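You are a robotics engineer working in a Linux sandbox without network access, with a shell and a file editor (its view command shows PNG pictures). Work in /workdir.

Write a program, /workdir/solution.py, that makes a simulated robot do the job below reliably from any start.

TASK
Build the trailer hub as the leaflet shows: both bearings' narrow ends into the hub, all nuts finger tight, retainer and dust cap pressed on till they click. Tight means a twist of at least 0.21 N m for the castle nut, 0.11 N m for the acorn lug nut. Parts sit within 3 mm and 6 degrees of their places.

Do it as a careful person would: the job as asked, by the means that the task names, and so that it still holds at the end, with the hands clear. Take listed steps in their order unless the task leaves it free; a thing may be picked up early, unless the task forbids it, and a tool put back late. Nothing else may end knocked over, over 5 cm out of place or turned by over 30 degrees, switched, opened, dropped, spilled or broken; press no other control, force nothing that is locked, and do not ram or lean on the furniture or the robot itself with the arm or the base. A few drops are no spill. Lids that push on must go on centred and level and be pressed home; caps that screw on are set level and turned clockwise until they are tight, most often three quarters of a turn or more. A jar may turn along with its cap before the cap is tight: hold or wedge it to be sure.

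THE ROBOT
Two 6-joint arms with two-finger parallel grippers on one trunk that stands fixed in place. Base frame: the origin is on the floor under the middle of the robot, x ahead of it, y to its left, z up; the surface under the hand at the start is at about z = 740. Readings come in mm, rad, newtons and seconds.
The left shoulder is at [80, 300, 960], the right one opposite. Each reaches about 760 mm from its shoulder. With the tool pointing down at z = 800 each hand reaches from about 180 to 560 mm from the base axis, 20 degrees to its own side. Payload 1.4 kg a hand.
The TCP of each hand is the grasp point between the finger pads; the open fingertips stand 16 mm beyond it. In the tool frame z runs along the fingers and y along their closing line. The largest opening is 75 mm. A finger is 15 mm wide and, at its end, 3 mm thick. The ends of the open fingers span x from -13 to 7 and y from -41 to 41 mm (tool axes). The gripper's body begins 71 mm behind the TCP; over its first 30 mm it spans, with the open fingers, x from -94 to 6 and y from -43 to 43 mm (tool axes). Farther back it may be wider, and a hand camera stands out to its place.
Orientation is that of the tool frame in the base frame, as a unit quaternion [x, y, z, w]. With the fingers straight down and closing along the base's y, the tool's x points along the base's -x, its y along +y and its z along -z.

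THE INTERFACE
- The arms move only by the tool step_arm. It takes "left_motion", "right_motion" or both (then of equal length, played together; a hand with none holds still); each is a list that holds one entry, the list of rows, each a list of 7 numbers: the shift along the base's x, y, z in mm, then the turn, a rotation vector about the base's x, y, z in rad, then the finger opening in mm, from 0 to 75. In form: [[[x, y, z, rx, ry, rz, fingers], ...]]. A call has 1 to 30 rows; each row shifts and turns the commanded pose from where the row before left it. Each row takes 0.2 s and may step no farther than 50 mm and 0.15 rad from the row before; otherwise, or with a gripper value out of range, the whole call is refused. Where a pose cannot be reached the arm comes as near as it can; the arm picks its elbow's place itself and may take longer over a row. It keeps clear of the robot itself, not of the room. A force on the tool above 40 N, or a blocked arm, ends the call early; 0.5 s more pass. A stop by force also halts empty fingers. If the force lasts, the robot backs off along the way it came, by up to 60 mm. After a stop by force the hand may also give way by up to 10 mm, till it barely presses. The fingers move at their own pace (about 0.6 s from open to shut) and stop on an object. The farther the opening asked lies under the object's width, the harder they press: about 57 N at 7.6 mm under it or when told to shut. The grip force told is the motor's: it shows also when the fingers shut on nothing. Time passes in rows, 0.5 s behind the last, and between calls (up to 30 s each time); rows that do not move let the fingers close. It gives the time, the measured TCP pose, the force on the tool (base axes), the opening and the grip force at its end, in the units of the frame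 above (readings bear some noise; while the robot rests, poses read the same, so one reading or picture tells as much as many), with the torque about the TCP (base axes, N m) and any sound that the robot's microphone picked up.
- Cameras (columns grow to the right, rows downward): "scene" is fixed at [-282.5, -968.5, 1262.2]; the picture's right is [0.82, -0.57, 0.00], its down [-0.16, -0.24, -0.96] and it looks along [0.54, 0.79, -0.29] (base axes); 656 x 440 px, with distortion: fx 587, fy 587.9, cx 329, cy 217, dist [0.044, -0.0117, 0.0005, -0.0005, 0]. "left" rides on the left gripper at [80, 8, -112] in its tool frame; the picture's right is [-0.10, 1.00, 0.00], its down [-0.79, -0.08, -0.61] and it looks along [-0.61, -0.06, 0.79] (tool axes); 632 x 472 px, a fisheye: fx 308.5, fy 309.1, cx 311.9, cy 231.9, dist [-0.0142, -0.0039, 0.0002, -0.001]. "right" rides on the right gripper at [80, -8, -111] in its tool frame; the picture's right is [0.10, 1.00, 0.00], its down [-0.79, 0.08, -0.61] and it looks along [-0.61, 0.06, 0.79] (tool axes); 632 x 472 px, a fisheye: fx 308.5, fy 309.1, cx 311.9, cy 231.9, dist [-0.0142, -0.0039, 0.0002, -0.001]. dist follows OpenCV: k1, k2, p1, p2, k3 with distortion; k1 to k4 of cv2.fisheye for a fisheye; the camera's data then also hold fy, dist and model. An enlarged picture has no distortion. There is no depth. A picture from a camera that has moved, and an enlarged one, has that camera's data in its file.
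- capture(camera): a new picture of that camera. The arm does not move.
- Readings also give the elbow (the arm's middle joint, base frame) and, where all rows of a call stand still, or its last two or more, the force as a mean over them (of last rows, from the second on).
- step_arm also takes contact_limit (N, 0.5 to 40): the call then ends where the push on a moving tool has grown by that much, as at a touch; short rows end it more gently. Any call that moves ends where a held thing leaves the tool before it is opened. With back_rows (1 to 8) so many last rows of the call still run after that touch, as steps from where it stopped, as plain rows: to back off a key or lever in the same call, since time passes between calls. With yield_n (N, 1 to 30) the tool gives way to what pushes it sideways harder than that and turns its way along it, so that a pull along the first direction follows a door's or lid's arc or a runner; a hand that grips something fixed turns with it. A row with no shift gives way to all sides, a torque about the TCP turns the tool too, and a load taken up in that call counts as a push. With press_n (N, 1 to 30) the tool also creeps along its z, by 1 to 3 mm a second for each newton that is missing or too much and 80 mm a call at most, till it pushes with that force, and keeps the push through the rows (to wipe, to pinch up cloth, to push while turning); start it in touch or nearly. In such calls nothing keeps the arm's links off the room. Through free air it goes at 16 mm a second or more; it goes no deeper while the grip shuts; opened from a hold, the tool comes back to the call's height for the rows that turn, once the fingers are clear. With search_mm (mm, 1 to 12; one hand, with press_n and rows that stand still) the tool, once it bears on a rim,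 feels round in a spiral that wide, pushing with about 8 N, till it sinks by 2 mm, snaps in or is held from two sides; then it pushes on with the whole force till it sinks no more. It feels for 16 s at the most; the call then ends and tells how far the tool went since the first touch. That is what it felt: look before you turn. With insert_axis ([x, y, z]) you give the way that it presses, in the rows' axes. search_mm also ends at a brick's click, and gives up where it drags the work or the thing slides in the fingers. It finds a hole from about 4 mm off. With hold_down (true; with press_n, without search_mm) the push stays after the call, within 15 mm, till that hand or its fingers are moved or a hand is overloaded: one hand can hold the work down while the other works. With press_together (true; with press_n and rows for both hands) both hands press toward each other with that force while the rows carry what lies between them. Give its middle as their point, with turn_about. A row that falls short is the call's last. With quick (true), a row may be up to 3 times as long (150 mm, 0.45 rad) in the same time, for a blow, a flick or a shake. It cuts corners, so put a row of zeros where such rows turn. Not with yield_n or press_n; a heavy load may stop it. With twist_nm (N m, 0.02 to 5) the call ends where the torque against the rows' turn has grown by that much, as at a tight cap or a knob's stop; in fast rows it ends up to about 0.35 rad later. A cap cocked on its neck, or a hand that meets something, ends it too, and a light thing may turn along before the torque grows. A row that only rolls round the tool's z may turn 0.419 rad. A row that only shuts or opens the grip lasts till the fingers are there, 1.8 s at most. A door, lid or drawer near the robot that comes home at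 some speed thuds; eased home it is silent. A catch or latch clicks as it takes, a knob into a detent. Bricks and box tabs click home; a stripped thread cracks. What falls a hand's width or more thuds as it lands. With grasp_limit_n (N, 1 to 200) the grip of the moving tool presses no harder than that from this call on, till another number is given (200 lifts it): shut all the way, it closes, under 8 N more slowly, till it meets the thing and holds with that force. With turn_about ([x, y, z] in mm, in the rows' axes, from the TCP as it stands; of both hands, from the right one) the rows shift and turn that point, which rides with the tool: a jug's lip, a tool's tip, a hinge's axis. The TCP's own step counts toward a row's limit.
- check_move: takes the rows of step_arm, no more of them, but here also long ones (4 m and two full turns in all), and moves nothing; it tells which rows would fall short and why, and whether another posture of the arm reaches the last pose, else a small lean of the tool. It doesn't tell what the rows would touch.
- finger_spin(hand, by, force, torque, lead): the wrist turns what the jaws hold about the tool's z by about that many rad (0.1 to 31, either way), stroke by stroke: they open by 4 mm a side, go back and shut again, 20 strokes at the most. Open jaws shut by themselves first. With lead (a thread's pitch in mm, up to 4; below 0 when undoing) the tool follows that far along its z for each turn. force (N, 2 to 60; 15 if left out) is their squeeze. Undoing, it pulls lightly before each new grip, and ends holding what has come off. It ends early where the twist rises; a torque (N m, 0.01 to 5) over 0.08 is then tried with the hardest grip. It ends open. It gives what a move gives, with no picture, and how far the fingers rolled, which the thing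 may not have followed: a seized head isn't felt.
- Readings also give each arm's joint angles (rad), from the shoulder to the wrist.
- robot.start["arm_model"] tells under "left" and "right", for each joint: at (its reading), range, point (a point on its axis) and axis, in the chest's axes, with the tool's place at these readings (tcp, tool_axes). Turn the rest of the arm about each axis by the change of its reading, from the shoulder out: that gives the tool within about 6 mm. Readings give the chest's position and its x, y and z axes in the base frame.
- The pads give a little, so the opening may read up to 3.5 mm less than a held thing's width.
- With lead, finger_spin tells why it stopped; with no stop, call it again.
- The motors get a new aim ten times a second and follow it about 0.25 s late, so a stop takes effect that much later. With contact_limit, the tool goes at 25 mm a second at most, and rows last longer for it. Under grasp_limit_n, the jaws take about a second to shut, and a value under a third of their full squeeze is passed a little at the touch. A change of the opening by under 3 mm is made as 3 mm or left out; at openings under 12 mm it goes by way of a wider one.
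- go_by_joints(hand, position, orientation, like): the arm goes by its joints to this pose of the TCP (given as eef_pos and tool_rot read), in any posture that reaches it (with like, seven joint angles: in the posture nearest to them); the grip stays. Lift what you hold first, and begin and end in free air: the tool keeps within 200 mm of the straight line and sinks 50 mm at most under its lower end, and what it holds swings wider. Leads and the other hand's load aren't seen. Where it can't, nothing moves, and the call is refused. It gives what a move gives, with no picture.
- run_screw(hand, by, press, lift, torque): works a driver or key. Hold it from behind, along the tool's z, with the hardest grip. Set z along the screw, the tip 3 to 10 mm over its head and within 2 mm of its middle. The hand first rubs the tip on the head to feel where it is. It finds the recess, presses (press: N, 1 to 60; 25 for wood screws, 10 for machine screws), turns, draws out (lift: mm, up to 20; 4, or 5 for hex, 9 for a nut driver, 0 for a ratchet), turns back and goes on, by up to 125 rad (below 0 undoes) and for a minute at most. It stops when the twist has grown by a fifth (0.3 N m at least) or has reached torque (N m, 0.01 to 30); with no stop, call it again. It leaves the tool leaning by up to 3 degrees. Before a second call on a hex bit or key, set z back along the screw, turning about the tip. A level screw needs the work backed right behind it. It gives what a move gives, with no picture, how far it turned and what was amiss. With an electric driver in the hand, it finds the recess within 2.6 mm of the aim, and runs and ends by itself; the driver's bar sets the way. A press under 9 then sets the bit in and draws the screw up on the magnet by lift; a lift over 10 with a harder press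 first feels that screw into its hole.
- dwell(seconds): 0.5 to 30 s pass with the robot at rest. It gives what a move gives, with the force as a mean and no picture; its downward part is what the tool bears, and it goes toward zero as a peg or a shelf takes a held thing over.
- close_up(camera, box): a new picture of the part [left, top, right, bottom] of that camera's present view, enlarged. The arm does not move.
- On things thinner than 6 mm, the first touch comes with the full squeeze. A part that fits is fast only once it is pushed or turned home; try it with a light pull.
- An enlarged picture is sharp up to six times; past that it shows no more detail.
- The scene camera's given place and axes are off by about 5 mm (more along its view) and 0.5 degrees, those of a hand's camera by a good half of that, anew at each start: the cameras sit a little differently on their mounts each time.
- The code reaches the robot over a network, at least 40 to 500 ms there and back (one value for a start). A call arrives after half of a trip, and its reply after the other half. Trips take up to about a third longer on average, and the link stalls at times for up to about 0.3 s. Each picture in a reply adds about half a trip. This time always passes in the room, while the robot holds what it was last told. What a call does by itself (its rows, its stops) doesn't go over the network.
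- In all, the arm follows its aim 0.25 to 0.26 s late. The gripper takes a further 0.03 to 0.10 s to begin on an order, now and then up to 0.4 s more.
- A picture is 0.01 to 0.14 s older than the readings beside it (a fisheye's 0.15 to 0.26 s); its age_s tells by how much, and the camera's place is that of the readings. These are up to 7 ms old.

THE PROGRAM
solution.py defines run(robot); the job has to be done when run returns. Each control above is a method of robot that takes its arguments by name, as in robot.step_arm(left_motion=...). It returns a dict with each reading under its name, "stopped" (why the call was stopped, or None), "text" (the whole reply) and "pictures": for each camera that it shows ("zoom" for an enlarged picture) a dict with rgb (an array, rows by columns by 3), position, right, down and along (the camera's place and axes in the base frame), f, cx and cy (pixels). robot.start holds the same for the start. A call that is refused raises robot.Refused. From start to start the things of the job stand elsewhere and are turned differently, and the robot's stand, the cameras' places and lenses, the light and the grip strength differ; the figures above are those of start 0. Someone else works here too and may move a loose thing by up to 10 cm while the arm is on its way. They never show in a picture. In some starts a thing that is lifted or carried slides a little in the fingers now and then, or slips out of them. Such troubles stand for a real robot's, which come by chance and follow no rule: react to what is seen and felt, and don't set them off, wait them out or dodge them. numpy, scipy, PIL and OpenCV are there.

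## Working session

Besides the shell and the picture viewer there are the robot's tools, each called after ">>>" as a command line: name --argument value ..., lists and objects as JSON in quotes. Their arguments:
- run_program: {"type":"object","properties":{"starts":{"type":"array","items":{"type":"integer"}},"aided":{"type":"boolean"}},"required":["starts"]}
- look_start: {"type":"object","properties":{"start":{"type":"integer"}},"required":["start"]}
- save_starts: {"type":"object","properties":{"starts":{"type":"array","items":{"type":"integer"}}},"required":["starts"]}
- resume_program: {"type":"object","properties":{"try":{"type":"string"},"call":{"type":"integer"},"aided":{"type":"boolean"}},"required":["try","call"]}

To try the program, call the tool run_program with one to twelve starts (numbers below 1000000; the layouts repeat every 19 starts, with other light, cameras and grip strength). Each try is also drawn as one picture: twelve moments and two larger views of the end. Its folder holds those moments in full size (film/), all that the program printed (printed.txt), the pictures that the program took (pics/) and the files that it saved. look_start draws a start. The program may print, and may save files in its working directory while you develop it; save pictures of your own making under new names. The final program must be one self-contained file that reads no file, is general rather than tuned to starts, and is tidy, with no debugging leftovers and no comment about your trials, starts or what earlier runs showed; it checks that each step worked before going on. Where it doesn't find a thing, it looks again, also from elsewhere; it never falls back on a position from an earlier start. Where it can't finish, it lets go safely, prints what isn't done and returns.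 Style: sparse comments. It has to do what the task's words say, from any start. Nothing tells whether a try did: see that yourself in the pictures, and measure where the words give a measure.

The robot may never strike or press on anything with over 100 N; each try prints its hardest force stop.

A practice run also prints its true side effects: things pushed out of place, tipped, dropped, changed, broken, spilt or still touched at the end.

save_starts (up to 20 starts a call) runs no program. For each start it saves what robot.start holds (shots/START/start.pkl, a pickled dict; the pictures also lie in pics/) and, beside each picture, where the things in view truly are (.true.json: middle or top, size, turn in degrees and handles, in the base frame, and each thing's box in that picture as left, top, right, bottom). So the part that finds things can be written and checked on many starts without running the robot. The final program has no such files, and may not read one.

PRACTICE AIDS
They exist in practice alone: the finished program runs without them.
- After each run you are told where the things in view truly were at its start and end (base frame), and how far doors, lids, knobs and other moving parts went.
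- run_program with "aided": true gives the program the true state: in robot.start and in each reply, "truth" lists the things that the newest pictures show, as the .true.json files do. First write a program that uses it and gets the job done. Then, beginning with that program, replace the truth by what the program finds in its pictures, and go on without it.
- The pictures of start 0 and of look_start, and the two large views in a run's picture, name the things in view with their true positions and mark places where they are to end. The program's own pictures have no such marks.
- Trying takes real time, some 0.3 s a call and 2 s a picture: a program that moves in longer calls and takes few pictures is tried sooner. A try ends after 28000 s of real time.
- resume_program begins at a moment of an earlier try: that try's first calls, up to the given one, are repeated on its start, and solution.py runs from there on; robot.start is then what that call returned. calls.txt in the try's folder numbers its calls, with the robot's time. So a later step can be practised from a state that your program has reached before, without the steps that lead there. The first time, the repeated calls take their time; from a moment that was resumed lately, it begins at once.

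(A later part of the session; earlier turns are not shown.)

```bash
cd /workdir; cat src/4_arm.py src/5_room.py src/6_job.py
```

```text
# ---------------------------------------------------------------- arms

DOWN = np.diag([-1.0, 1, -1])
PINCH = np.array([2.0, 0, 11])
LOWEST = np.array([-2.57, -1.52, 0.05, -1.52, 0.05, -2.04])
HIGHEST = np.array([3.00, 2.04, 3.04, 1.52, 3.09, 2.04])
EASY = np.array([np.maximum(LOWEST, [-9, -0.65, 0.55, -1.48, 0.3, -9]), np.minimum(HIGHEST, [9, 9, 9, 1.48, 2.84, 9])])
STEADY_ELBOW = 0.74
STIFFNESS = np.array([75, 75, 75, 20, 10, 10])
SAG = np.array([0, 2, 3, 0, 0, 0]) / 1000
LINKS = np.array([[0, 0, 0], [20, 0, 0], [0, 0, 264], [245, 0, 60], [74, 0, 0], [0, 0, 0]])
AXES = (2, 1, 1, 1, 2, 0)
HOME = np.array([0, 0.46, 1.63, 1.04, 1.57, 0])
PARKED = np.array([-0.5, -0.35, 1.6, 0.9, 1.57, 0])


class Trouble(Exception):
    """A step did not go as meant and has to be taken up anew."""


def about(axis, a):
    R, i, j = np.zeros(np.shape(a) + (3, 3)), (axis + 1) % 3, (axis + 2) % 3
    R[..., axis, axis], R[..., j, i], R[..., i, j] = 1, np.sin(a), -np.sin(a)
    R[..., i, i] = R[..., j, j] = np.cos(a)
    return R


def shoulder(side):
    return np.array([60, 300 * side, 960.0])


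def senses(side):
    return np.array([-side, 1, 1, 1, side, -side])


def frames(side, q):
    """The place and axes of each joint and, last, of the tool; q may hold many postures."""
    turns = (q - np.array([0, 0, 1, 0, 1, 0]) * np.pi / 2) * senses(side)
    chain = [(shoulder(side), np.eye(3))]
    for k, (link, axis) in enumerate(zip(LINKS, AXES)):
        p, R = chain[-1]
        chain.append((p + R @ link, R @ about(axis, turns[..., k])))
    p, R = chain[-1]
    return chain[1:] + [(p + R @ [166.3, 0, -44], R @ about(1, np.pi / 2))]


def forward(side, q):
    return Pose(*frames(side, q)[-1])


def jacobian(side, q, point):
    joints = frames(side, q)[:6]
    axes = np.array([R[:, axis] * sense for (_, R), axis, sense in zip(joints, AXES, senses(side))])
    return np.hstack([np.cross(axes, point - np.array([p for p, _ in joints])), axes]).T


def friction(side, q):
    """How far each joint lags behind its aim; the more, the more of the gripper's weight it bears."""
    lever = abs(jacobian(side, q, forward(side, q) @ [-40, 0, -100])[2])
    return ([5.3, 0, 12, 9.8, 7.3, 9.4] + lever * [0, 0.054, 0.016, 0.07, 0.3, 0]) / 1000


def inverse(side, pose):
    """The joint angles for a tool pose; out of reach, the elbow's angle falls below its range."""
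    w = pose @ [-44, 0, -166.3] - shoulder(side)
    yaw = math.atan2(w[1], w[0])
    M = about(2, -yaw) @ pose.R @ about(1, -np.pi / 2)
    pitch = math.atan2(-M[2, 0], M[0, 0])
    x, z = math.hypot(w[0], w[1]) - 20 - 74 * math.cos(pitch), w[2] + 74 * math.sin(pitch)
    forearm = math.hypot(245, 60)
    cos = (x * x + z * z - 264 ** 2 - forearm ** 2) / (2 * 264 * forearm)
    bend = math.acos(max(cos, -1)) if cos < 1 else -math.acosh(cos)
    lift = math.atan2(x, z) - math.atan2(forearm * math.sin(bend), 264 + forearm * math.cos(bend))
    elbow = bend + math.atan2(60, 245)
    return np.array([-side * yaw, lift, elbow, pitch - lift - elbow + np.pi / 2,
                     side * math.asin(np.clip(M[1, 0], -1, 1)) + np.pi / 2, -side * math.atan2(-M[1, 2], M[1, 1])])


def ease(q):
    """How far a posture is from the joints' stops, the stretched elbow and the folded wrist."""
    return np.minimum(q - EASY[0], EASY[1] - q).min(-1)


def tool_axes(heading, lean):
    """Pointing down and, by lean, out toward heading; the camera stays behind."""
    return about(2, heading) @ about(1, -lean) @ DOWN


def between(a, b, step=25.0):
    d, r = b.p - a.p, rotvec(b.R @ a.R.T)
    n = int(max(np.linalg.norm(d) / step, np.linalg.norm(r) / 0.12)) + 1
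    return [Pose(a.p + t * d, turn(t * r) @ a.R) for t in np.arange(1, n + 1) / n]


def camera_of(data):
    u, _, v = np.linalg.svd(np.array([data["right"], data["down"], data["along"]]).T)
    return Pose(data["position"], u @ v)


class Hand:
    """One arm with its gripper and camera. Its aims lead the joints by as much as friction holds them back."""

    def __init__(self, robot, name):
        self.robot, self.name, self.side = robot, name, 1 if name == "left" else -1
        self.reply, self.lens = robot.start, robot.start["pictures"][name]
        self.read = np.delete(self.reply[name + "_joint angles"], 2)
        self.offsets, self.local, self.shift = np.zeros(6), np.zeros(6), np.zeros(3)
        self.trail = {1: np.zeros(6), -1: np.zeros(6)}
        self.mount = self.given = forward(self.side, self.read).inv @ camera_of(self.lens)
        self.resume(self.read, adrift=True)
        self.opening, self.held, self.hold, self.clicks = 75.0, None, None, 0

    def forward(self, q):
        return forward(self.side, q).shifted(self.shift)

    def inverse(self, pose):
        return inverse(self.side, pose.shifted(-self.shift))

    def ease(self, q):
        return ease(q - self.offsets)

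    def jacobian(self, point):
        return jacobian(self.side, self.q, self.pose @ point - self.shift)

    @property
    def q(self):
        return self.read + self.offsets + self.local

    @property
    def pose(self):
        return self.forward(self.q)

    @property
    def width(self):
        return self.reply[self.name + "_gripper_width"]

    @property
    def force(self):
        return np.array(self.reply[self.name + "_ft_force"])

    def torque(self, point):
        return self.reply[self.name + "_ft_torque"] + np.cross(self.pose.p - point, self.force) / 1000

    @property
    def part(self):
        return self.pose @ self.hold

    def register(self, seen, known):
        """Bend the joints' offsets, for the work at this spot, so that a point is seen where it is known to be."""
        self.local = self.local + np.linalg.solve(self.jacobian(self.pose.inv @ seen), np.r_[known - seen, 0, 0, 0])

    def balanced(self, q, force=np.zeros(3), point=PINCH):
        """The aim at which the arm rests at a posture with its load, and bears on a point with a force."""
        tool = forward(self.side, q)
        torque = jacobian(self.side, q, tool @ point)[:3].T @ force
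        if self.held:
            torque += jacobian(self.side, q, tool @ self.hold @ (self.held.kind.middle * Z))[2] * self.held.kind.weight
        return q - self.offsets - self.local - SAG + torque / 1000 / STIFFNESS

    def call(self, control, **arguments):
        try:
            self.reply = getattr(self.robot, control)(**arguments)
        except self.robot.Refused as refusal:
            raise Trouble(str(refusal))
        self.read = np.delete(self.reply[self.name + "_joint angles"], 2)
        for sound in re.findall("snap|click|pop", "".join(re.findall("^heard.*", self.reply["text"], re.M))):
            self.clicks = max(0, self.clicks + (-1 if sound == "pop" else 1))
        odd = [l for l in self.reply['text'].splitlines() if not l.startswith(('time_s', 'left_', 'right_', 'chest', 'truth', 'left joints allow', 'right joints allow'))]  #dev
        if odd: log('   !', odd)  #dev

    def resume(self, aim, adrift):
        self.aim, self.command, self.adrift = aim, forward(self.side, aim), adrift

    def send(self, aims, **options):
        aims = np.clip(aims, LOWEST, HIGHEST)
        rows, commands, pace = [], [self.command], 3 if options.get("quick") else 1
        before = self.read  #dev
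        for goal in (forward(self.side, aim) for aim in aims):
            size = max(np.linalg.norm(goal.p - commands[-1].p) / 49, np.linalg.norm(rotvec(goal.R @ commands[-1].R.T)) / 0.147)
            for left in range(int(size / pace) + 1, 0, -1):
                # The robot rounds its rows; what is lost that way is made up for in the next.
                d, r = ((goal.p - commands[-1].p) / left).round(1), (rotvec(goal.R @ commands[-1].R.T) / left).round(3)
                commands.append(commands[-1].shifted(d).turned(turn(r)))
                rows.append([*d.tolist(), *r.tolist(), float(self.opening)])
        for k in range(0, len(rows), 30):
            self.call("step_arm", **{self.name + "_motion": [rows[k:k + 30]]}, **options)
            if self.reply["stopped"] or "short" in self.reply["text"]:
                self.resume(self.read, adrift=True)
                raise Trouble(self.reply["stopped"] or "the arm fell short")
            self.command = commands[:k + 31][-1]
        import devtools; devtools.moved(self, before, aims)  #dev
        self.aim = aims[-1]

    def anchor(self):
        """In free air, make the commanded pose known again."""
        if self.adrift:
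            aim = self.balanced(self.q).clip(LOWEST, HIGHEST)
            pose = forward(self.side, aim)
            with contextlib.suppress(Trouble):
                self.call("go_by_joints", hand=self.name, position=pose.p.tolist(),
                          orientation=Rotation.from_matrix(pose.R).as_quat().tolist(), like=np.insert(aim, 2, 0).tolist())
                self.resume(aim, adrift=False)

    def lead(self, q, way):
        """How far the aims have to lie beyond a posture that each joint nears in a way from -1 to 1."""
        return way * friction(self.side, q) + abs(way) * np.where(way > 0, self.trail[1], self.trail[-1])

    def learn(self, q, way):
        """Note by how much the joints have missed a posture after a move through free air."""
        for sense, trail in self.trail.items():
            trail += (way == sense) * 0.35 * np.clip(q - self.q, -0.01, 0.01) - (way == -sense) * trail / 2
            trail.clip(-0.02, 0.02, out=trail)

    def follow(self, postures, wait=0, rest=2, force=np.zeros(3), **options):
        last, way, aims = self.q, np.zeros(6), []
        for q in postures:
            moves = abs(q - last) > 0.0015
            way, last = np.where(moves, np.sign(q - last), way), np.where(moves, q, last)
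            aims.append(self.balanced(q, force) + self.lead(q, way))
        self.send([self.aim, self.balanced(self.q)][:wait] + aims + aims[-1:] * rest, **options)
        if rest > 1 and not force.any():
            self.learn(postures[-1], way)

    def line(self, goal, step=25.0, **options):
        postures = [self.inverse(pose) for pose in between(self.pose, goal, step)]
        if self.ease(np.array(postures)).min() < -0.1:
            raise Trouble("out of reach")
        self.follow(postures, **options)

    def settle(self, goal, point=PINCH, weights=(1, 1, 0.5), rounds=5):
        """Trim the pose with as few joints as will do, for each that moves stops a little astray."""
        scale, extra = np.array([*weights, 45, 45, 25]), np.zeros(6)
        for _ in range(rounds):
            pose = self.pose
            miss = scale * np.r_[goal @ point - pose @ point, rotvec(goal.R @ pose.R.T)]
            J = scale[:, None] * self.jacobian(point)
            best = (miss @ miss - 0.15, np.zeros(6))
            for used in itertools.product((0, 1), repeat=6):
                step = np.linalg.lstsq(J * used, miss, rcond=None)[0]
                scatter = (J * used * (0.0013 + 0.08 * abs(step))) ** 2
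                if self.ease(self.q + step) > min(-0.08, self.ease(self.q)):
                    best = min(best, (((miss - J @ step) ** 2).sum() + scatter.sum(), step), key=lambda b: b[0])
            step = best[1]
            log('   settle', miss, step * 1e3)  #dev
            if abs(step).max() < 1e-6:
                return
            q = self.q + step
            way = np.sign(step) * (abs(step) > 0.002)
            self.send([self.balanced(q) + extra + self.lead(q, np.tanh(step / 0.002))] * 2)
            extra = np.clip(extra + abs(way) * 0.4 * (q - self.q), -0.012, 0.012)
            self.learn(q, way)

    def push(self, force, point):
        """Bear down on something with a force."""
        give = np.linalg.solve(self.jacobian(point), np.r_[-Z, 0, 0, 0])
        start, end = self.aim, self.balanced(self.q, -force * Z, point) + friction(self.side, self.q) * np.tanh(give / 0.0007)
        self.send([(start + end) / 2, end, end, end])

    def drift(self, point):
        """How a point of the tool moves, and the tool turns, for each mm that the shoulder alone lowers it."""
        column = self.jacobian(point)[:, 1]
        return column / -column[2]

    def dip(self, depth, point, force=2.0):
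        """Go down by the shoulder alone, so that no other joint strays."""
        joint = np.eye(6)[1]
        step = joint * depth / -self.jacobian(point)[2, 1]
        lead = self.lead(self.q, joint) + joint * 0.001
        self.send([self.balanced(self.q + share * step, -force * Z, point) + lead for share in (0.5, 1, 1, 1)])

    def relax(self):
        self.send([self.balanced(self.q)])

    def grip(self, opening, squeeze=200):
        self.opening = float(np.clip(opening, 0, 75))
        self.send([self.aim] * 3, grasp_limit_n=squeeze)

    @property
    def eye(self):
        return self.pose @ self.mount

    def look(self, *spots):
        """A picture: the whole view, or enlarged to take in the spots (point, radius)."""
        if spots:
            view, corners = Picture(self.lens, self.eye), []
            for point, radius in spots:
                half = view.f[0] * radius / np.linalg.norm(point - view.pose.p)
                corners += [view.project(point) + half, view.project(point) - half]
            size = np.array(view.rgb.shape[1::-1])
            low = np.clip(np.min(corners, 0), 0, size - 60)
            box = [*low, *np.clip(np.max(corners, 0), low + 60, size)]
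        if spots and max(box[2] - box[0], box[3] - box[1]) < 380:
            reply = self.robot.close_up(camera=self.name, box=[int(b) for b in box])
        else:
            reply = self.robot.capture(camera=self.name)
        data = reply["pictures"].get("zoom") or reply["pictures"][self.name]
        self.read = inverse(self.side, camera_of(data) @ self.given.inv)
        import devtools; devtools.keep(dict(data=data, side=self.side, read=self.read, offsets=self.offsets + self.local, shift=self.shift, hold=self.held and (self.hold.p, self.hold.R), mount=(self.mount.p, self.mount.R), width=self.width, truth=reply.get('truth'), t=self.reply['time_s'])); self.truth = reply.get('truth')  #dev
        return Picture(data, self.eye)


# ---------------------------------------------------------------- things and free room

class Kind:
    def __init__(self, name, shape, radius, height, width=None, pinch=6.0, sides=0, grain=0.25, gain=1.0, weight=0.0):
        self.name, self.shape, self.radius, self.height = name, shape, radius, height
        self.width, self.pinch, self.sides, self.grain, self.gain = width or 2 * radius, pinch, sides, grain, gain
        self.middle, self.span, self.weight = height / 2, math.hypot(radius, height / 2), weight

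    def spins(self, pose):
        """The poses that look different when the thing is turned about its axis."""
        return [pose @ Pose(R=about(2, a)) for a in (np.arange(6) * np.pi / 3 / self.sides if self.sides else [0.0])]

    def nearest(self, pose, like):
        """Of the poses that look the same, the one most like another."""
        if not self.sides:
            return Pose(pose.p, swing(like.axis, pose.axis) @ like.R)
        return max((pose @ Pose(R=about(2, 2 * np.pi * k / self.sides)) for k in range(self.sides)),
                   key=lambda same: same.R[:, 0] @ like.R[:, 0])

    def posed(self, centre, axis, spin=0.0):
        """The pose with this middle and axis; unspun, its y is level."""
        R = about(2, bearing_of(axis)) @ about(1, angle(axis, Z)) @ about(2, spin)
        return Pose(centre - self.middle * R[:, 2], R)

    def rise(self, axis):
        """How high the middle lies over the lowest point."""
        return self.middle * abs(axis[2]) + min(self.radius, self.width / 2 + 0.3) * math.hypot(*axis[:2])


def upended(shape, height):
    return [Lathe(np.vstack([piece.a, piece.b[-1:]])[::-1] * [1, -1] + [0, height], faint=(5, 6, 7))
            for piece in shape]


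seal = Kind("grease seal", SEAL, 25, 9.6)
inner = Kind("inner bearing", BEARING, 21.4, 14.6)
outer = Kind("outer bearing", upended(BEARING, 14.6), 21.4, 14.6, pinch=14.5)
hub = Kind("hub", HUB, 72, 75, width=57.8, pinch=63, sides=5, grain=0.45, weight=7)
washer = Kind("washer", WASHER, 18.5, 2.9, pinch=3)
castle = Kind("castle nut", CASTLE, 16.5, 16.2, width=28.6, pinch=8, sides=6, grain=0.2)
retainer = Kind("retainer", RETAINER, 19.9, 14.6, pinch=10)
cap = Kind("dust cap", CAP, 27.5, 36, width=49, pinch=20)
lug = Kind("lug nut", LUG, 11, 34.7, width=19.1, pinch=20, sides=6, grain=0.2, gain=1.8)
stand = Kind("stand", STAND, 96, 149.3, sides=2, grain=0.5)
board = Kind("board", BOARD, 177, 18, sides=1, grain=1.0)


class Thing:
    def __init__(self, kind, pose):
        self.kind, self.pose, self.evidence = kind, pose, 999.0

    @property
    def centre(self):
        return self.pose @ (self.kind.middle * Z)

    def solids(self):
        kind, axis, p, yaw = self.kind, self.pose.axis, self.pose.p, bearing_of(self.pose.R[:, 0])
        if kind is stand:
            return [solid(p, 0, 10, (60, 75), yaw), solid(p, 0, 52, (24, 24), yaw), solid(p + 44 * Z, 0, 7, (39, 39), yaw),
                    solid(p, 23.2, 58), solid(p, 19.1, 68), solid(p, 12.5, 131), solid(p, 9.4, 149.3),
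                    *(solid(self.pose @ [x, y, 0], 6, 15) for x, y in rectangle(49.3, 64.3))]
        if kind is board:
            return [solid(p, 0, 10, (130, 120), yaw), solid(self.pose @ [85, 10, 0], 0, 18, (5, 13), yaw),
                    *(solid(self.pose @ [x, y, 0], 6, 18) for x, y in PEGS)]
        if kind is hub and axis[2] > 0.97:
            return [solid(p, 29, 75), solid(p + 44 * Z, 72, 9), *(solid(top - 18 * Z, 6.5, 18) for top in self.pose @ STUDS)]
        level, rise = math.hypot(*axis[:2]), kind.rise(axis)
        if level > 0.8:
            return [solid(self.centre - rise * Z, 0, 2 * rise, (kind.middle, kind.radius), bearing_of(axis))]
        if kind is cap and p[2] > TABLE + 100 and axis[2] > 0.99:
            return [solid(p, 24.5, 33.5), solid(p, 18, 36)]
        return [solid(self.centre - rise * Z, kind.radius + kind.middle * level / 2, 2 * rise)]


def solid(foot, radius, height, half=(0, 0), yaw=0.0):
    """An upright box with rounded corners."""
    return [*foot[:2], math.cos(yaw), math.sin(yaw), *half, radius, foot[2], foot[2] + height]


def gaps(balls, solids):
    """The least room between each set of balls (x, y, z, radius) and the solids or the table."""
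    x, y, z, radius = np.moveaxis(balls[..., None].astype(np.float32), -2, 0)
    cx, cy, c, s, a, b, r, z0, z1 = np.array(solids, np.float32).T
    u, v = abs((x - cx) * c + (y - cy) * s) - a, abs((y - cy) * c - (x - cx) * s) - b
    out = np.hypot(u.clip(0), v.clip(0)) + np.maximum(u, v).clip(None, 0) - r
    over = np.maximum(z0 - z, z - z1)
    distance = np.hypot(out.clip(0), over.clip(0)) + np.maximum(out, over).clip(None, 0)
    return (distance - radius).min((-1, -2))


def gripper_balls(side, opening):
    rows = ((14.8, -5.5, 3, 1.5), (8, -10, 3, 2.2), (0, -16, 4, 2.9), (-12, -25, 4, 4.5), (-27, -37, 4, 6.5),
            (-45, -58, 4, 8.5), (-62, -84, 5, 10))
    return np.array([(x, way * (opening / 2 + r), z, r) for z, back, n, r in rows
                     for x in np.linspace(back, 7.3 - r, n) for way in (1, -1)]
                    + [(x, y, -70, 9) for x in np.linspace(-85, -2, 6) for y in np.linspace(-34, 34, 7)]
                    + [(-93, y, -62, 4) for y in np.linspace(-42, 42, 9)]
                    + [(x, y, -62, 3) for x in np.linspace(-82, 4, 8) for y in (-42, 42)]
                    + [(-44, 0, -112, 34), (-44, 0, -166, 42), (80, 8 * side, -111, 19)]
                    + [(x, 6 * side + y, -112, 13) for x in (8, 26, 44, 62) for y in (-8, 8)])


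def part_balls(kind, hold):
    rings = [(29, 0), (29, 30), (72, 48), (50, 48)] if kind is hub else [(kind.radius, 0), (kind.radius, kind.height)]
    points = [(x, y, z) for radius, z in rings for x, y in polygon(radius, 14 if kind is hub else 8)]
    return np.c_[hold @ (points + [(0, 0, 0)]), np.zeros(len(points) + 1)]


def arm_balls(hand, postures, tool):
    chain = frames(hand.side, np.atleast_2d(postures))
    (elbow, _), (wrist, _), (p, R) = chain[2], chain[3], chain[-1]
    forearm = elbow[:, None] + np.linspace(0, 1, 6)[:, None] * (wrist - elbow)[:, None]
    points = np.concatenate([p[:, None] + tool[:, :3] @ R.transpose(0, 2, 1), forearm], 1)
    return np.dstack([points + hand.shift, np.tile(np.r_[tool[:, 3], [45] * 6], (len(points), 1))])


def sweep(corners, step=0.05):
    """Postures along straight joint moves from corner to corner."""
    return np.vstack([np.linspace(a, b, int(abs((b - a) * [2, 2, 2, 1, 1, 1]).max() / step) + 2)[1:]
                      for a, b in zip(corners, corners[1:])])


# ---------------------------------------------------------------- the workplace

FLANGE = TABLE + 109.8


class Bench:
    """What is known of the table, and the moves that go by it."""

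    def __init__(self, robot):
        self.left, self.right = self.hands = Hand(robot, "left"), Hand(robot, "right")
        self.things, self.mounted, self.sightings, self.flops = [], [], [], []
        self.stand = self.board = self.hub = self.started = self.mat = None
        self.debug = []  #dev
        self.fixtures = [solid([0, 0, 0], 0, TABLE, (2000, 2000)), solid([0, 0, 0], 0, 860, (174, 440)),
                         solid([0, 0, 0], 70, 1600), solid([60, 300, 0], 75, 1060), solid([60, -300, 0], 75, 1060)]
        self.unknown = [solid([500, 150, 0], 0, 900, (300, 560)), solid([760, 150, 0], 0, 1010, (90, 700))]
        self.random, self.setbacks = np.random.default_rng(0), 0
        import devtools; devtools.D.clock = lambda: max(h.reply['time_s'] for h in self.hands)  #dev

    def solids(self, hand, skip=(), planning=True):
        """What a hand has to keep clear of; in a plan, the other arm has made way."""
        other = self.right if hand is self.left else self.left
        bulk = np.array([(0, 0, -10, 50), (-44, 0, -85, 75), (-44, 0, -166, 45), (70, 0, -111, 30)])
        balls = arm_balls(other, PARKED if planning else other.q, bulk)[0]
        things = [t for t in (*self.things, *self.mounted, self.stand, self.board, None if planning else self.started)
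                  if t and t not in skip and t is not hand.held]
        return (self.fixtures + self.unknown + [s for thing in things for s in thing.solids()]
                + [solid(ball[:3] - ball[3] * Z, ball[3], 2 * ball[3]) for ball in balls])

    def room(self, hand, postures, opening=None, skip=(), laden=True, planning=True):
        tool = gripper_balls(hand.side, max(hand.opening, hand.width) if opening is None else opening)
        if laden and hand.held:
            tool = np.vstack([tool, part_balls(hand.held.kind, hand.hold)])
        balls, solids = arm_balls(hand, postures, tool), np.array(self.solids(hand, skip, planning))
        low, high = (balls[..., :3] - balls[..., 3:]).min((0, 1)), (balls[..., :3] + balls[..., 3:]).max((0, 1))
        size = (np.hypot(solids[:, 4], solids[:, 5]) + solids[:, 6] + 40)[:, None]
        near = ((solids[:, :2] + size > low[:2]) & (solids[:, :2] - size < high[:2])).all(1) & (solids[:, 8] > low[2] - 40)
        near[0] = True
        return gaps(balls, solids[near]).clip(None, 40)

    def travel(self, hand, goal):
        """Go to a pose by a way that keeps well clear of everything, and that carries things low."""
        hand.local = np.zeros(6)
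        start, end = hand.q, hand.inverse(goal)
        ends = self.room(hand, [start, end], planning=False) - 2
        best, least, last = None, np.inf, 599
        for attempt in range(600):
            corners = [start, *(self.detour(hand, *way, attempt).clip(*(EASY + hand.offsets))
                                for way in ((start, end), (end, start))), end]
            path = sweep(corners if attempt else [start, end])
            tips, slope = frames(hand.side, path)[-1][0] + hand.shift, 0.2 / (1 + attempt / 150)
            cost = len(path) + bool(hand.held) * (((tips[:, 2] - TABLE) / 80) ** 2).sum()
            if cost < least and hand.ease(path).min() > min(0, hand.ease(start), hand.ease(end)) - 0.01:
                need = np.minimum(*(min(e, 12) + slope * np.linalg.norm(tips - p, axis=1)
                                    for e, p in zip(ends, (hand.pose.p, goal.p)))).clip(None, 10 + 100 * slope)
                if (self.room(hand, path, planning=False) >= need).all():
                    best, least, last = path, cost, min(last, attempt + (90 if hand.held else min(attempt, 10)))
            if best is not None and attempt >= last:
                log('  travel', hand.name, goal.p, 'attempts', attempt, 'n', len(best), hand.held and (frames(hand.side, best)[-1][0][::8, 2] - TABLE).astype(int))  #dev
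                hand.anchor()
                stride = 1 if hand.held and hand.held.kind is hub else 2
                return hand.follow(best[::-stride][::-1])
        raise Trouble("no free way")

    def detour(self, hand, q, other, boldness):
        """A posture to pass on leaving one for another: raised, drawn back along the tool, or about level with it."""
        chance, size, pose = self.random, min(1 + boldness / 20, 6), hand.forward(q)
        if hand.held and chance.uniform() < 0.5:
            later = hand.forward(q + chance.uniform(0, 0.6) * (other - q))
            return hand.inverse(later.shifted((pose.p[2] + chance.uniform(0, 15) * size - later.p[2]) * Z))
        if boldness % 2:
            lift = [0, -0.15, -0.1, 0.25, 0, 0] * chance.uniform(0, size, 6) + chance.normal(0, min(boldness / 500, 0.3), 6)
            return q + chance.uniform(0, 0.35) * (other - q) + lift
        way = chance.uniform() * Z - chance.uniform() * pose.axis + chance.normal(0, size / 12, 3)
        return hand.inverse(pose.shifted(unit(way) * chance.uniform(10, 30) * size))

    def make_way(self, hand):
        """Draw the other arm back and to its side."""
        other = self.right if hand is self.left else self.left
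        parked = other.forward(PARKED)
        if np.linalg.norm(other.pose.p - parked.p) > 40:
            self.travel(other, parked)

    def ground(self, point, rib=True):
        """The height of the table, the board, its rib, the stand's plate or the hub's flange under a point."""
        if self.hub and point[2] > FLANGE - 10 and np.linalg.norm((point - self.hub.pose.p)[:2]) < hub.radius:
            return FLANGE
        for thing, middle, half, height in ((rib and self.board, (85, 10), (9, 13), 18), (self.board, 0, (130, 120), 10),
                                            (self.stand, 0, (60, 75), 10)):
            if thing and (abs((thing.pose.inv @ point)[:2] - middle) < half).all():
                return TABLE + height
        return TABLE

    def uneven(self, point, radius):
        """Whether a thing at a point may lean on an edge, a peg or a screw."""
        bumps = [thing.pose @ [x, y, 0] for thing, places in ((self.board, PEGS), (self.stand, rectangle(49.3, 64.3))) if thing
                 for x, y in places]
        return (any(self.ground(point + [x, y, 0]) != self.ground(point) for x, y in polygon(radius + 5, 16))
                or any(np.linalg.norm((bump - point)[:2]) < radius + 9 for bump in bumps))
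```

```bash
cd /workdir; cat src/6b_survey.py
```

```text
# ---------------------------------------------------------------- looking round

GRID = np.dstack(np.meshgrid(np.arange(170, 800, 2.0), np.arange(-420, 700, 2.0), [TABLE + 8], indexing="ij"))
LOOKOUTS = [(330, -260), (570, -240), (450, -120), (330, -20), (570, 60), (330, 230), (570, 400), (330, 500)]
PARTS = [seal, inner, outer, hub, washer, castle, retainer, cap] + 5 * [lug]


def plan_view(hand, picture):
    """The table as seen from straight above, and where the picture shows it past the fingers."""
    rgb, known = picture.sample(GRID, 2)
    ray = (GRID - picture.pose.p) @ picture.pose.R @ hand.mount.R.T
    return rgb, known & (ray[..., 0] > -0.53 * ray[..., 2])


def disc(size):
    return cv2.getStructuringElement(cv2.MORPH_ELLIPSE, (size, size))


def grown(mask, size):
    return cv2.dilate(mask.astype(np.uint8), disc(size)) > 0


def shrunk(mask, size):
    return ~grown(~mask, size)


def opened(mask, size):
    return grown(shrunk(mask, size), size)


def blobs(mask, least):
    count, labels, stats, _ = cv2.connectedComponentsWithStats(mask.astype(np.uint8))
    return [labels == k for k in sorted(range(1, count), key=lambda k: -stats[k, 4]) if stats[k, 4] >= least]


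def hull_of(cells):
    corners = cv2.convexHull(np.clip(cells, -5000, 5000).round().astype(np.int32)[:, ::-1])
    return cv2.fillConvexPoly(np.zeros(GRID.shape[:2], np.uint8), corners, 1) > 0


def cell_of(points):
    return (points - GRID[0, 0])[..., :2] / 2


def on_ray(eye, points, height):
    return eye + (points - eye) * ((height - eye[2]) / np.minimum(points[..., 2:] - eye[2], -1))


def shadow(solids, eye):
    """The cells of the plan view that solids cover as seen from eye."""
    mask = np.zeros(GRID.shape[:2], bool)
    for x, y, c, s, a, b, r, *heights in solids:
        rim = [(u + a * np.sign(u), v + b * np.sign(v)) for u, v in polygon(r + 0.01, 12, 0.1)]
        points = np.array([(x + c * u - s * v, y + s * u + c * v, z) for u, v in rim for z in heights])
        mask |= hull_of(cell_of(on_ray(eye, points, TABLE + 8)))
    return mask


def hues(rgb):
    """How much redder than blue, and how much greener than either."""
    r, g, b = np.moveaxis(np.log(rgb + 8.0), -1, 0)
    return r - b, g - np.maximum(r, b)


def green_plate(rgb, known):
    """About where the stand's plate lies, going by its near edge."""
    green = opened(known & (hues(rgb)[1] > 0.08) & (GRID[..., 1] > -200) & (GRID[..., 0] < 680), 5)
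    for blob in blobs(grown(green, 21), 900):
        x, y, _ = GRID[blob & green].T
        return np.array([x.min() + 60, (y.min() + y.max()) / 2, TABLE])


def share_in_view(picture, thing):
    uv = picture.project(thing.pose @ outline_of(thing.kind.shape, thing.pose, picture.pose.p)[0])
    return ((uv > 0) & (uv < picture.rgb.shape[1::-1])).all(1).mean()


def axes_at(tilts, count):
    return [about(2, 2 * np.pi * k / count) @ about(1, tilt * DEGREE) @ Z
            for tilt in tilts for k in range(count if tilt % 180 else 1)]


def ways_to_lie(kind, oddness):
    """The axes and spins of a part that lies plainly (0), leans on an edge (1) or has tumbled (2)."""
    if kind is lug:
        return [(axis, spin * DEGREE) for axis in axes_at(([92], [0, 68, 114], [180, 45, 130])[oddness], 24)
                for spin in (range(0, 60, 10) if abs(axis[2]) > 0.9 else (30,))]
    tumbled = [] if kind is outer else [90] if kind in (seal, inner, washer) else [90, 180]
    axes = axes_at(([0], [14, 29], tumbled)[oddness], (1, 8, 16)[oddness])
    return [(axis, spin * DEGREE) for axis in axes for spin in ((0, 15, 30, 45) if kind is castle else (0,))]


def evidence(patch, shape, pose, others):
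    """By how many mm a shape's edges that show in the patch outweigh those that do not."""
    points, tangents = outline_of(shape, pose, patch.pose.p, others)
    if len(points) < 12:
        return -99.0
    uv, normal, _ = patch.project(pose @ points, tangents @ pose.R.T)
    g = patch.profiles(uv, normal, np.arange(-2, 2.1, 0.5))
    peak = g[:, 2:-2].max(1)
    apart = (uv[:, None] - uv) * patch.grain
    crowd = np.exp(-(apart ** 2).sum(2) / 18 - (apart * normal[:, None]).sum(2) ** 2 / 0.7).sum(1) / 7.5
    return float(((edginess(peak) * (peak >= 0.97 * g.max(1)) - 0.33) / crowd * patch.covers(uv)).sum())


class Survey(Bench):
    def viewpoint(self, hand, point, distance, slant, heading):
        """The tool pose that shows a point from a distance, slant away from the vertical."""
        R = tool_axes(heading, slant - 13 * DEGREE)
        return Pose(point - distance * tool_axes(heading, slant)[:, 2] - R @ hand.mount.p, R)

    def usable(self, hand, pose):
        q = hand.inverse(pose)
        return hand.ease(q) > 0.03 and self.room(hand, q)[0] > 25

    def overlook(self, hand, point, distance=400, aside=0.0, slant=0):
        """Bring the camera over a point, about as asked, and take in the whole view."""
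        self.make_way(hand)
        point = np.array([*point[:2], TABLE + 10])
        ahead = bearing_of(point - shoulder(hand.side))
        views = itertools.product(range(220, 700, 40), range(12, 64, 6), np.arange(-5, 6) * 0.3)
        for far, tilt, turned in sorted(views, key=lambda v: abs(v[0] - distance) / 5 + abs(v[1] - slant) + 18 * abs(v[2] - aside)):
            pose = self.viewpoint(hand, point, far, tilt * DEGREE, ahead + turned)
            if self.usable(hand, pose):
                hand.opening = 75.0
                self.travel(hand, pose)
                return hand.look()
        raise Trouble("no view of the table")

    def hand_for(self, point):
        return self.left if point[1] > -10 else self.right

    @staticmethod
    def screens(hand):
        """What hides a part of the view: the fingers and what they hold."""
        return [(fingers(hand.width), hand.pose)] + ([(hand.held.kind.shape, hand.part)] if hand.held else [])

    def tall(self, point, skip=None):
        """The things that may hide a point."""
        return [t for t in (self.stand, *self.mounted, *self.things) if t is not skip and np.linalg.norm(t.centre - point) < 260
                and (t.kind.height > 40 or (t.kind is cap and t in self.mounted))]

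    @staticmethod
    def fix_camera(hand, pictures):
        """Find where the camera truly sits from the fingertips, which stay put while the table passes."""
        rgb = np.median([picture.rgb for picture in pictures], 0).astype(np.uint8)
        kind = Kind("fingers", fingers(75), 45, 10, grain=0.3)
        guesses = [Pose(unit(hand.mount.p) * depth) for depth in np.arange(-14, 14.1, 2)]
        pose, score = locate(Picture({**hand.lens, "rgb": rgb}, hand.mount), kind, guesses, 10, (5, 0.002), tries=5)
        log('camera', hand.name, pose.p, score)  #dev
        hand.mount = pose.inv @ hand.mount

    def sight_landmark(self, hand, read, picture, thing, reach):
        """Look for the stand or the board in a picture, and note how it lay to the tool."""
        tool, ray = picture.pose @ hand.mount.inv, unit(thing.centre - picture.pose.p)
        guesses = [thing.pose.shifted(0.75 * depth * ray).turned(about(2, a))
                   for depth in np.arange(-reach, reach + 1, 8) for a in ((0, -0.06, 0.06) if reach > 20 else (0,))]
        pose, score = locate(picture, thing.kind, guesses, reach, (8, 0.04), [(fingers(75), tool)])
        log('  seen', thing.kind.name, hand.name, pose and pose.p - thing.pose.p, score)  #dev
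        if score > 0.45:
            self.sightings.append((hand, read, thing, tool.inv @ pose))
            self.calibrate(hand)
        return score > 0.45

    def calibrate(self, hand):
        """Fit an arm's joint offsets to its sightings; the left arm's also fix the places of what it saw."""
        sightings = [sighting[1:] for sighting in self.sightings if sighting[0] is hand]
        loose = [thing for thing in (self.stand, self.board) if thing and hand is self.left]
        start = np.concatenate([np.zeros(9), *([*t.pose.p[:2], bearing_of(t.pose.R[:, 0])] for t in loose)])
        doubt = np.array([0.006] * 3 + [0.05] * 3 + [3] * 3 + [100] * 3 * len(loose))

        def apply(x):
            # However the wrist is askew, the readings place the fingertips well near the home posture.
            hand.offsets, hand.shift = x[:6], x[6:9] + forward(hand.side, HOME).p - forward(hand.side, HOME + x[:6]).p
            for thing, (px, py, yaw) in zip(loose, x[9:].reshape(-1, 3)):
                thing.pose = Pose([px, py, TABLE], about(2, yaw))

        def misfit(x):
            apply(x)
            parts = [(x - start) / doubt]
            for read, thing, seen in sightings:
                pose, middle = hand.forward(read + x[:6]) @ seen, thing.kind.middle * Z
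                blur = np.linalg.norm(seen.p - hand.mount.p) / 200
                parts += [(pose @ middle - thing.centre) / blur, rotvec(pose.R @ thing.pose.R.T) / blur / 0.004]
            return np.concatenate(parts)

        fit = least_squares(misfit, start, loss="soft_l1", x_scale=[0.01] * 6 + [3] * 3 + [3, 3, 0.01] * len(loose))
        apply(fit.x)
        log('calibrate', hand.name, np.degrees(fit.x[:6]), fit.x[6:], 'rms', np.sqrt((fit.fun[len(start):].reshape(-1, 6) ** 2).mean(0)))  #dev

    def find_stand(self, hand):
        points = [self.stand.pose.p if self.stand else (480, 200), (440, 80), (470, 330), (560, 200), (370, 200)] * 3
        for _ in range(15):
            point = points.pop(0)
            plate = green_plate(*plan_view(hand, self.overlook(hand, point)))
            if plate is not None and np.linalg.norm(plate[:2] - point[:2]) > 70:
                points.insert(0, plate)
            elif plate is not None:
                if hand is self.left:
                    self.stand = Thing(stand, Pose(plate))
                if self.sight_landmark(hand, hand.read, hand.look((plate + 70 * Z, 165)), self.stand, 64):
                    return
        raise Trouble("cannot find the stand")

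    def study_stand(self, hand, count):
        """Look at the stand from postures as unlike as can be."""
        chance, seen = self.random, [hand.q]
        for _ in range(count):
            poses = (self.viewpoint(hand, self.stand.centre, chance.uniform(230, 330 if hand is self.left else 600),
                                    chance.uniform(18, 60) * DEGREE, chance.uniform(-1.8, 1.8)) for _ in range(300))
            poses = list(itertools.islice((pose for pose in poses if self.usable(hand, pose)), 20))
            with contextlib.suppress(Trouble):
                self.travel(hand, max(poses, default=hand.pose, key=lambda pose: min(
                    np.linalg.norm((hand.inverse(pose) - q) * [1, 2, 2, 1, 1, 0.4]) for q in seen)))
                picture = hand.look((self.stand.centre, 135))
                if self.sight_landmark(hand, hand.read, picture, self.stand, 32 if len(seen) < 3 else 16):
                    seen.append(hand.q)

    def get_bearings(self):
        """Find the stand, the board and the table's edges, and how the arms and their cameras truly sit."""
        views = []
        for point in LOOKOUTS:
            hand = self.hand_for(point)
            picture = self.overlook(hand, point)
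            views.append((hand, hand.read, picture))
        for hand, count in ((self.left, 6), (self.right, 2)):
            self.fix_camera(hand, [picture for who, _, picture in views if who is hand])
            self.find_stand(hand)
            self.study_stand(hand, count)
        lookouts = views[:]
        self.find_board(views)
        for (hand, read, picture), thing in itertools.product(lookouts, filter(None, (self.board, self.stand))):
            picture.pose = hand.forward(read + hand.offsets) @ hand.mount
            if share_in_view(picture, thing) > 0.6 and np.linalg.norm(thing.centre - picture.pose.p) < 560:
                self.sight_landmark(hand, read, picture, thing, 24)
        self.chart(*self.mosaic(views))

    def mosaic(self, views):
        """How much warmer in colour than the mat each cell is, by the steepest view of it, and which were seen."""
        warmth, steepest = np.zeros(GRID.shape[:2]), np.full(GRID.shape[:2], 0.45)
        for hand, read, picture in views:
            picture.pose = hand.forward(read + hand.offsets) @ hand.mount
            rgb, known = plan_view(hand, picture)
            steep = known * -unit(GRID - picture.pose.p)[..., 2]
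            warm = hues(rgb)[0]
            warmth = np.where(steep > steepest, warm - np.percentile(warm[known], 15), warmth)
            steepest = np.maximum(steepest, steep)
        return warmth, steepest > 0.45

    def find_board(self, views):
        wood = opened(self.mosaic(views)[0] > 0.62, 25)
        for blob in blobs(wood, 5000)[:1]:
            (x, y), _, yaw = cv2.minAreaRect(GRID[blob][:, :2].astype(np.float32))
            self.board = Thing(board, Pose([x, y, TABLE], about(2, ((yaw + 45) % 90 - 135) * DEGREE)))
            for hand in self.hands:
                for point in (self.board.centre, self.board.centre + 30 * X):
                    picture = self.overlook(hand, point, 440, self.random.uniform(-0.5, 0.5))
                    views.append((hand, hand.read, picture))
                    self.sight_landmark(hand, hand.read, picture, self.board, 32)

    def chart(self, warmth, known):
        """Mark out the mat and the leaflet, and see where the hub lies."""
        mat = opened(known & (warmth < 0.2), 9)
        self.mat = hull_of(np.argwhere(np.any(blobs(mat, 3000), 0)))
        overhead = np.array([400, 0, 1e5])
        grey = known & ~mat & ~shadow([s for t in (self.stand, self.board) if t for s in t.solids()], overhead)
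        depth = cv2.distanceTransform((grey & self.mat).astype(np.uint8), cv2.DIST_L2, 5) * (GRID[..., 0] < 660)
        peaks = np.argwhere((depth == cv2.dilate(depth, disc(61))) & (depth > 15))
        for i, j in sorted(peaks, key=lambda peak: peak[0] / 10 - depth[tuple(peak)])[:4]:
            if self.find_hub(GRID[i, j]):
                grey &= np.linalg.norm((GRID - self.things[-1].centre)[..., :2], axis=-1) > 100
                break
        self.unknown = []
        for blob in blobs(opened(grey & grown(self.mat, 41) & (GRID[..., 0] > 560) & (abs(GRID[..., 1] - 170) < 480), 31), 2000)[:1]:
            front = np.array([GRID[column.argmax(), j] for j, column in enumerate(blob.T) if column.any()])
            lines = [(about(2, a), front @ about(2, a)) for a in np.arange(-25, 26) * DEGREE]
            R, local = max(lines, key=lambda line: (line[1][:, 0] < np.percentile(line[1][:, 0], 10) + 6).sum())
            foot = local[local[:, 0] < np.percentile(local[:, 0], 10) + 14]
            x, y, half = np.median(foot[:, 0]) - 5, (foot[0, 1] + foot[-1, 1]) / 2, 445 - min(np.ptp(foot[:, 1]), 420) / 2
            self.unknown = [solid(R @ [x + 100 + 14 * k, y, TABLE], 0, 40 * k + 40, (100 - 14 * k, half), bearing_of(R[:, 0]))
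                            for k in range(7)]
            log('leaflet', R @ [x + 100, y, 0], bearing_of(R[:, 0]) / DEGREE, half)  #dev

    def find_hub(self, point):
        hand = self.hand_for(point)
        try:
            picture = self.overlook(hand, point)
        except Trouble:
            return False
        pose, score = Pose([*point[:2], self.ground(point)]), 0.0
        for reach in (110, 60, 25):
            flange = on_ray(picture.pose.p, pose @ (52 * Z), self.ground(pose.p) + 52)
            pose, score = locate(picture, hub, hub.spins(Pose(flange - 52 * Z)), reach, (8, 0.06), self.screens(hand))
            if pose is None or score > 0.45:
                break
        if score > 0.3:
            picture = hand.look((pose @ (45 * Z), 110))
            pose, score = locate(picture, hub, hub.spins(pose), 10, (6, 0.06), self.screens(hand))
        log('hub?', point, pose and pose.p, score)  #dev
        if score > 0.5:
            self.things.append(self.grounded(Thing(hub, pose), picture.pose.p))
        return score > 0.5

    def grounded(self, thing, eye):
        """Slide a thing along its line of sight till it rests on what is under it."""
        centre, axis = thing.centre, thing.pose.axis
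        for level in (Z, -Z):
            if angle(axis, level) < (5 if self.uneven(centre, thing.kind.span) else 12) * DEGREE:
                thing.pose, axis = thing.pose.turned(swing(axis, level), centre), level
        kind, downhill = thing.kind, unit(axis * [1, 1, 0]) * np.sign(axis[2])
        if kind is lug:
            feet = [-14 * downhill] if abs(axis[2]) > 0.15 else [-9 * axis, 9 * axis] if abs(axis[2]) < 0.6 else [0]
        else:
            feet = [0.8 * kind.radius * downhill * (abs(axis[2]) > 0.6)]
        height = max(self.ground(centre + foot) for foot in feet) + kind.rise(axis)
        if abs(height - centre[2]) < 16:
            thing.pose = thing.pose.shifted(on_ray(eye, centre, height) - centre)
        return thing

    def oddities(self, hand, picture, passed):
        """The cells in good view whose colour is not that of the mat, the board, the plate or a known thing."""
        rgb, known = plan_view(hand, picture)
        eye, (warmth, green) = picture.pose.p, hues(rgb)
        plate, wood = (shadow(t.solids()[:1] if t else [], eye) for t in (self.stand, self.board))
        hidden = shadow(self.stand.solids()[1:] + self.unknown + [s for t in self.things + self.mounted for s in t.solids()], eye)
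        known &= shrunk(self.mat, 13) & ~grown(hidden, 7) & (unit(GRID - eye)[..., 2] < -0.62) & ~passed
        bare = known & ~plate & ~wood
        if bare.sum() < 200:
            return known & False
        warmth -= np.median(warmth[bare])
        plain = (((warmth < 0.16) & ~shrunk(plate | wood, 9)) | ((green > 0.03) & grown(plate, 9))
                 | ((warmth > 0.56) & (warmth < 1.2) & grown(wood, 9)))
        rim = grown(plate | wood, 9) & ~shrunk(plate | wood, 9)
        return known & (opened(~plain, 5) | (opened(~plain, 3) & ~rim) | ((green > 0.08) & ~grown(plate, 9)))

    def identify(self, hand, picture, spot, kinds):
        """The part, of some kinds, that a picture shows near a spot of the plan view, and the evidence for it."""
        eye, floor, fits = picture.pose.p, self.ground(spot), [(0.0, None)]
        others = self.screens(hand) + [(t.kind.shape, t.pose) for t in self.tall(spot)]
        patches = {gain: [Patch(picture, spot, 52, grain, gain) for grain in (0.7, 0.3)] for gain in {k.gain for k in kinds}}

        def attempt(kind, guesses, reach, count, doubt):
            coarse, fine = patches[kind.gain]
            hits = [hit for guess in guesses for hit in search(coarse, kind.shape, guess, reach, others[:1])]
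            for _, prior in sorted(hits, key=lambda hit: -hit[0])[:count]:
                pose = refine(coarse, kind.shape, prior, prior, (3, 0.1), others, (4, 3, 2, 2))
                pose = refine(fine, kind.shape, pose, prior, (3, 0.1), others, (4, 3, 2))
                fits.append((evidence(fine, kind.shape, pose, others) - doubt, Thing(kind, pose)))
                self.debug.append((round(fits[-1][0]), kind.name, oddness))  #dev
            return max(fits, key=lambda fit: fit[0])

        for oddness, enough in enumerate((70, 45, 35)):
            for kind in kinds:
                guesses = [kind.posed(on_ray(eye, spot, floor + kind.rise(axis) - 4 * (oddness == 1)), axis, spin)
                           for axis, spin in ways_to_lie(kind, oddness)]
                weight, thing = attempt(kind, guesses, 20, 6 if kind is lug else 3, 6 * (oddness > 0))
            if weight > enough and (oddness or not self.uneven(thing.centre, thing.kind.span)):
                break
        if thing and thing.kind is lug:
            heading = bearing_of(thing.pose.axis)
            guesses = [lug.posed(thing.centre, about(2, heading + a) @ [1, 0, -0.04], spin)
                       for a in (-0.15, 0, 0.15, 3, 3.14, 3.3) for spin in (np.pi / 6, 0)]
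            weight, thing = attempt(lug, guesses, 8, 8, 0)
        if thing: trace(thing.kind.name, patches[thing.kind.gain][1], [(thing.kind.shape, thing.pose, others)], weight)  #dev
        return weight, thing

    def lacking(self, known=None):
        """The kinds of part that are not among some things, or all that are known; a bearing may lie either way up."""
        count = collections.Counter(inner if kind is outer else kind for kind in PARTS)
        count.subtract(inner if t.kind is outer else t.kind for t in (self.things + self.mounted if known is None else known))
        return [kind for kind in dict.fromkeys(PARTS) if count[inner if kind is outer else kind] > 0]

    def take_fix(self, hand, picture):
        """Make the hand's reckoning agree with the nearest landmark in a whole view."""
        for thing in sorted(filter(None, (self.board, self.hub or self.stand)), key=lambda t: np.linalg.norm(t.centre - picture.pose.p)):
            if share_in_view(picture, thing) > 0.55:
                pose, score = locate(picture, thing.kind, [thing.pose], 24, (5, 0.015), self.screens(hand), tries=2)
                if score > 0.5:
                    hand.register(pose @ (thing.kind.middle * Z), thing.centre)
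                    log('  fix', thing.kind.name, pose @ (thing.kind.middle * Z) - thing.centre, score)  #dev
                    picture.pose = hand.eye
                    return

    def scan(self, hand, picture):
        """Name whatever unknown things a whole view shows."""
        self.take_fix(hand, picture)
        passed, kinds = np.zeros(GRID.shape[:2], bool), [kind for kind in self.lacking(self.mounted) if kind is not hub]
        for _ in range(14):
            found = blobs(shrunk(grown(self.oddities(hand, picture, passed), 9), 9), 40)
            if not found or not self.lacking():
                return
            cells = GRID[found[0]]
            far = cells[np.linalg.norm(cells - cells.mean(0), axis=1).argmax()]
            spot = cells[np.linalg.norm(cells - far, axis=1) < 68].mean(0)
            weight, thing = self.identify(hand, hand.look((spot, 60)), spot, kinds)
            sure = thing and weight > (55 if thing.kind not in self.lacking() else 30 if thing.kind is lug else 45)
            new = sure and self.note(self.grounded(thing, picture.pose.p), weight)
            passed |= np.linalg.norm(GRID - spot, axis=-1) < (8 if new else 26)

    def scan_flange(self, hand):
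        """Look for what may have fallen on the hub's flange."""
        picture = hand.look((np.array([*self.hub.pose.p[:2], FLANGE]), 105))
        for x, y in polygon(50, 11):
            if self.lacking():
                weight, thing = self.identify(hand, picture, np.array([x, y, 0]) + [*self.hub.pose.p[:2], FLANGE + 8], self.lacking())
                if weight > 45 and all(np.linalg.norm(t.centre - thing.centre) > 19 for t in self.mounted):
                    self.note(self.grounded(thing, picture.pose.p), weight)

    def note(self, thing, weight):
        """Keep a thing in mind, unless there is better evidence for its spot; tells whether the spot is new."""
        thing.evidence = weight
        log('found', thing.kind.name, thing.centre, 'tilt', angle(thing.pose.axis, Z) / DEGREE, thing.evidence)  #dev
        rivals = [t for t in self.things if np.linalg.norm(thing.centre - t.centre) < 0.35 * (thing.kind.width + t.kind.width)]
        if all(thing.evidence > t.evidence for t in rivals):
            single = thing.kind not in (inner, outer, lug)
            self.things = [t for t in self.things if t not in rivals and not (single and t.kind is thing.kind)] + [thing]
        return not rivals

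    def survey(self, first=()):
        """Look over the table, from ever other sides, till every part is accounted for."""
        chance = self.random
        views = [(point, 330, aside, 0) for point in first for aside in np.roll([0, -0.9, 0.9], max(self.setbacks - 1, 0))]
        views += [(point, 400, 0, 0) for point in LOOKOUTS]
        for _ in range(2):
            views += [(self.stand.centre + [30, 0, 0], 320, aside, 30) for aside in (-1.5, 1.5, 0)]
            views += [(point + chance.uniform(-60, 60, 2), 350, chance.uniform(-1.2, 1.2), 25) for point in np.array(LOOKOUTS)]
        for point, distance, aside, slant in views:
            if not self.lacking():
                break
            hand = self.hand_for(point)
            with contextlib.suppress(Trouble):
                if hub in self.lacking():
                    self.find_hub(np.array([*point[:2], TABLE]))
                self.scan(hand, self.overlook(hand, point, distance, aside, slant))
                if self.hub and self.lacking() and slant == 30:
                    self.scan_flange(hand)
```

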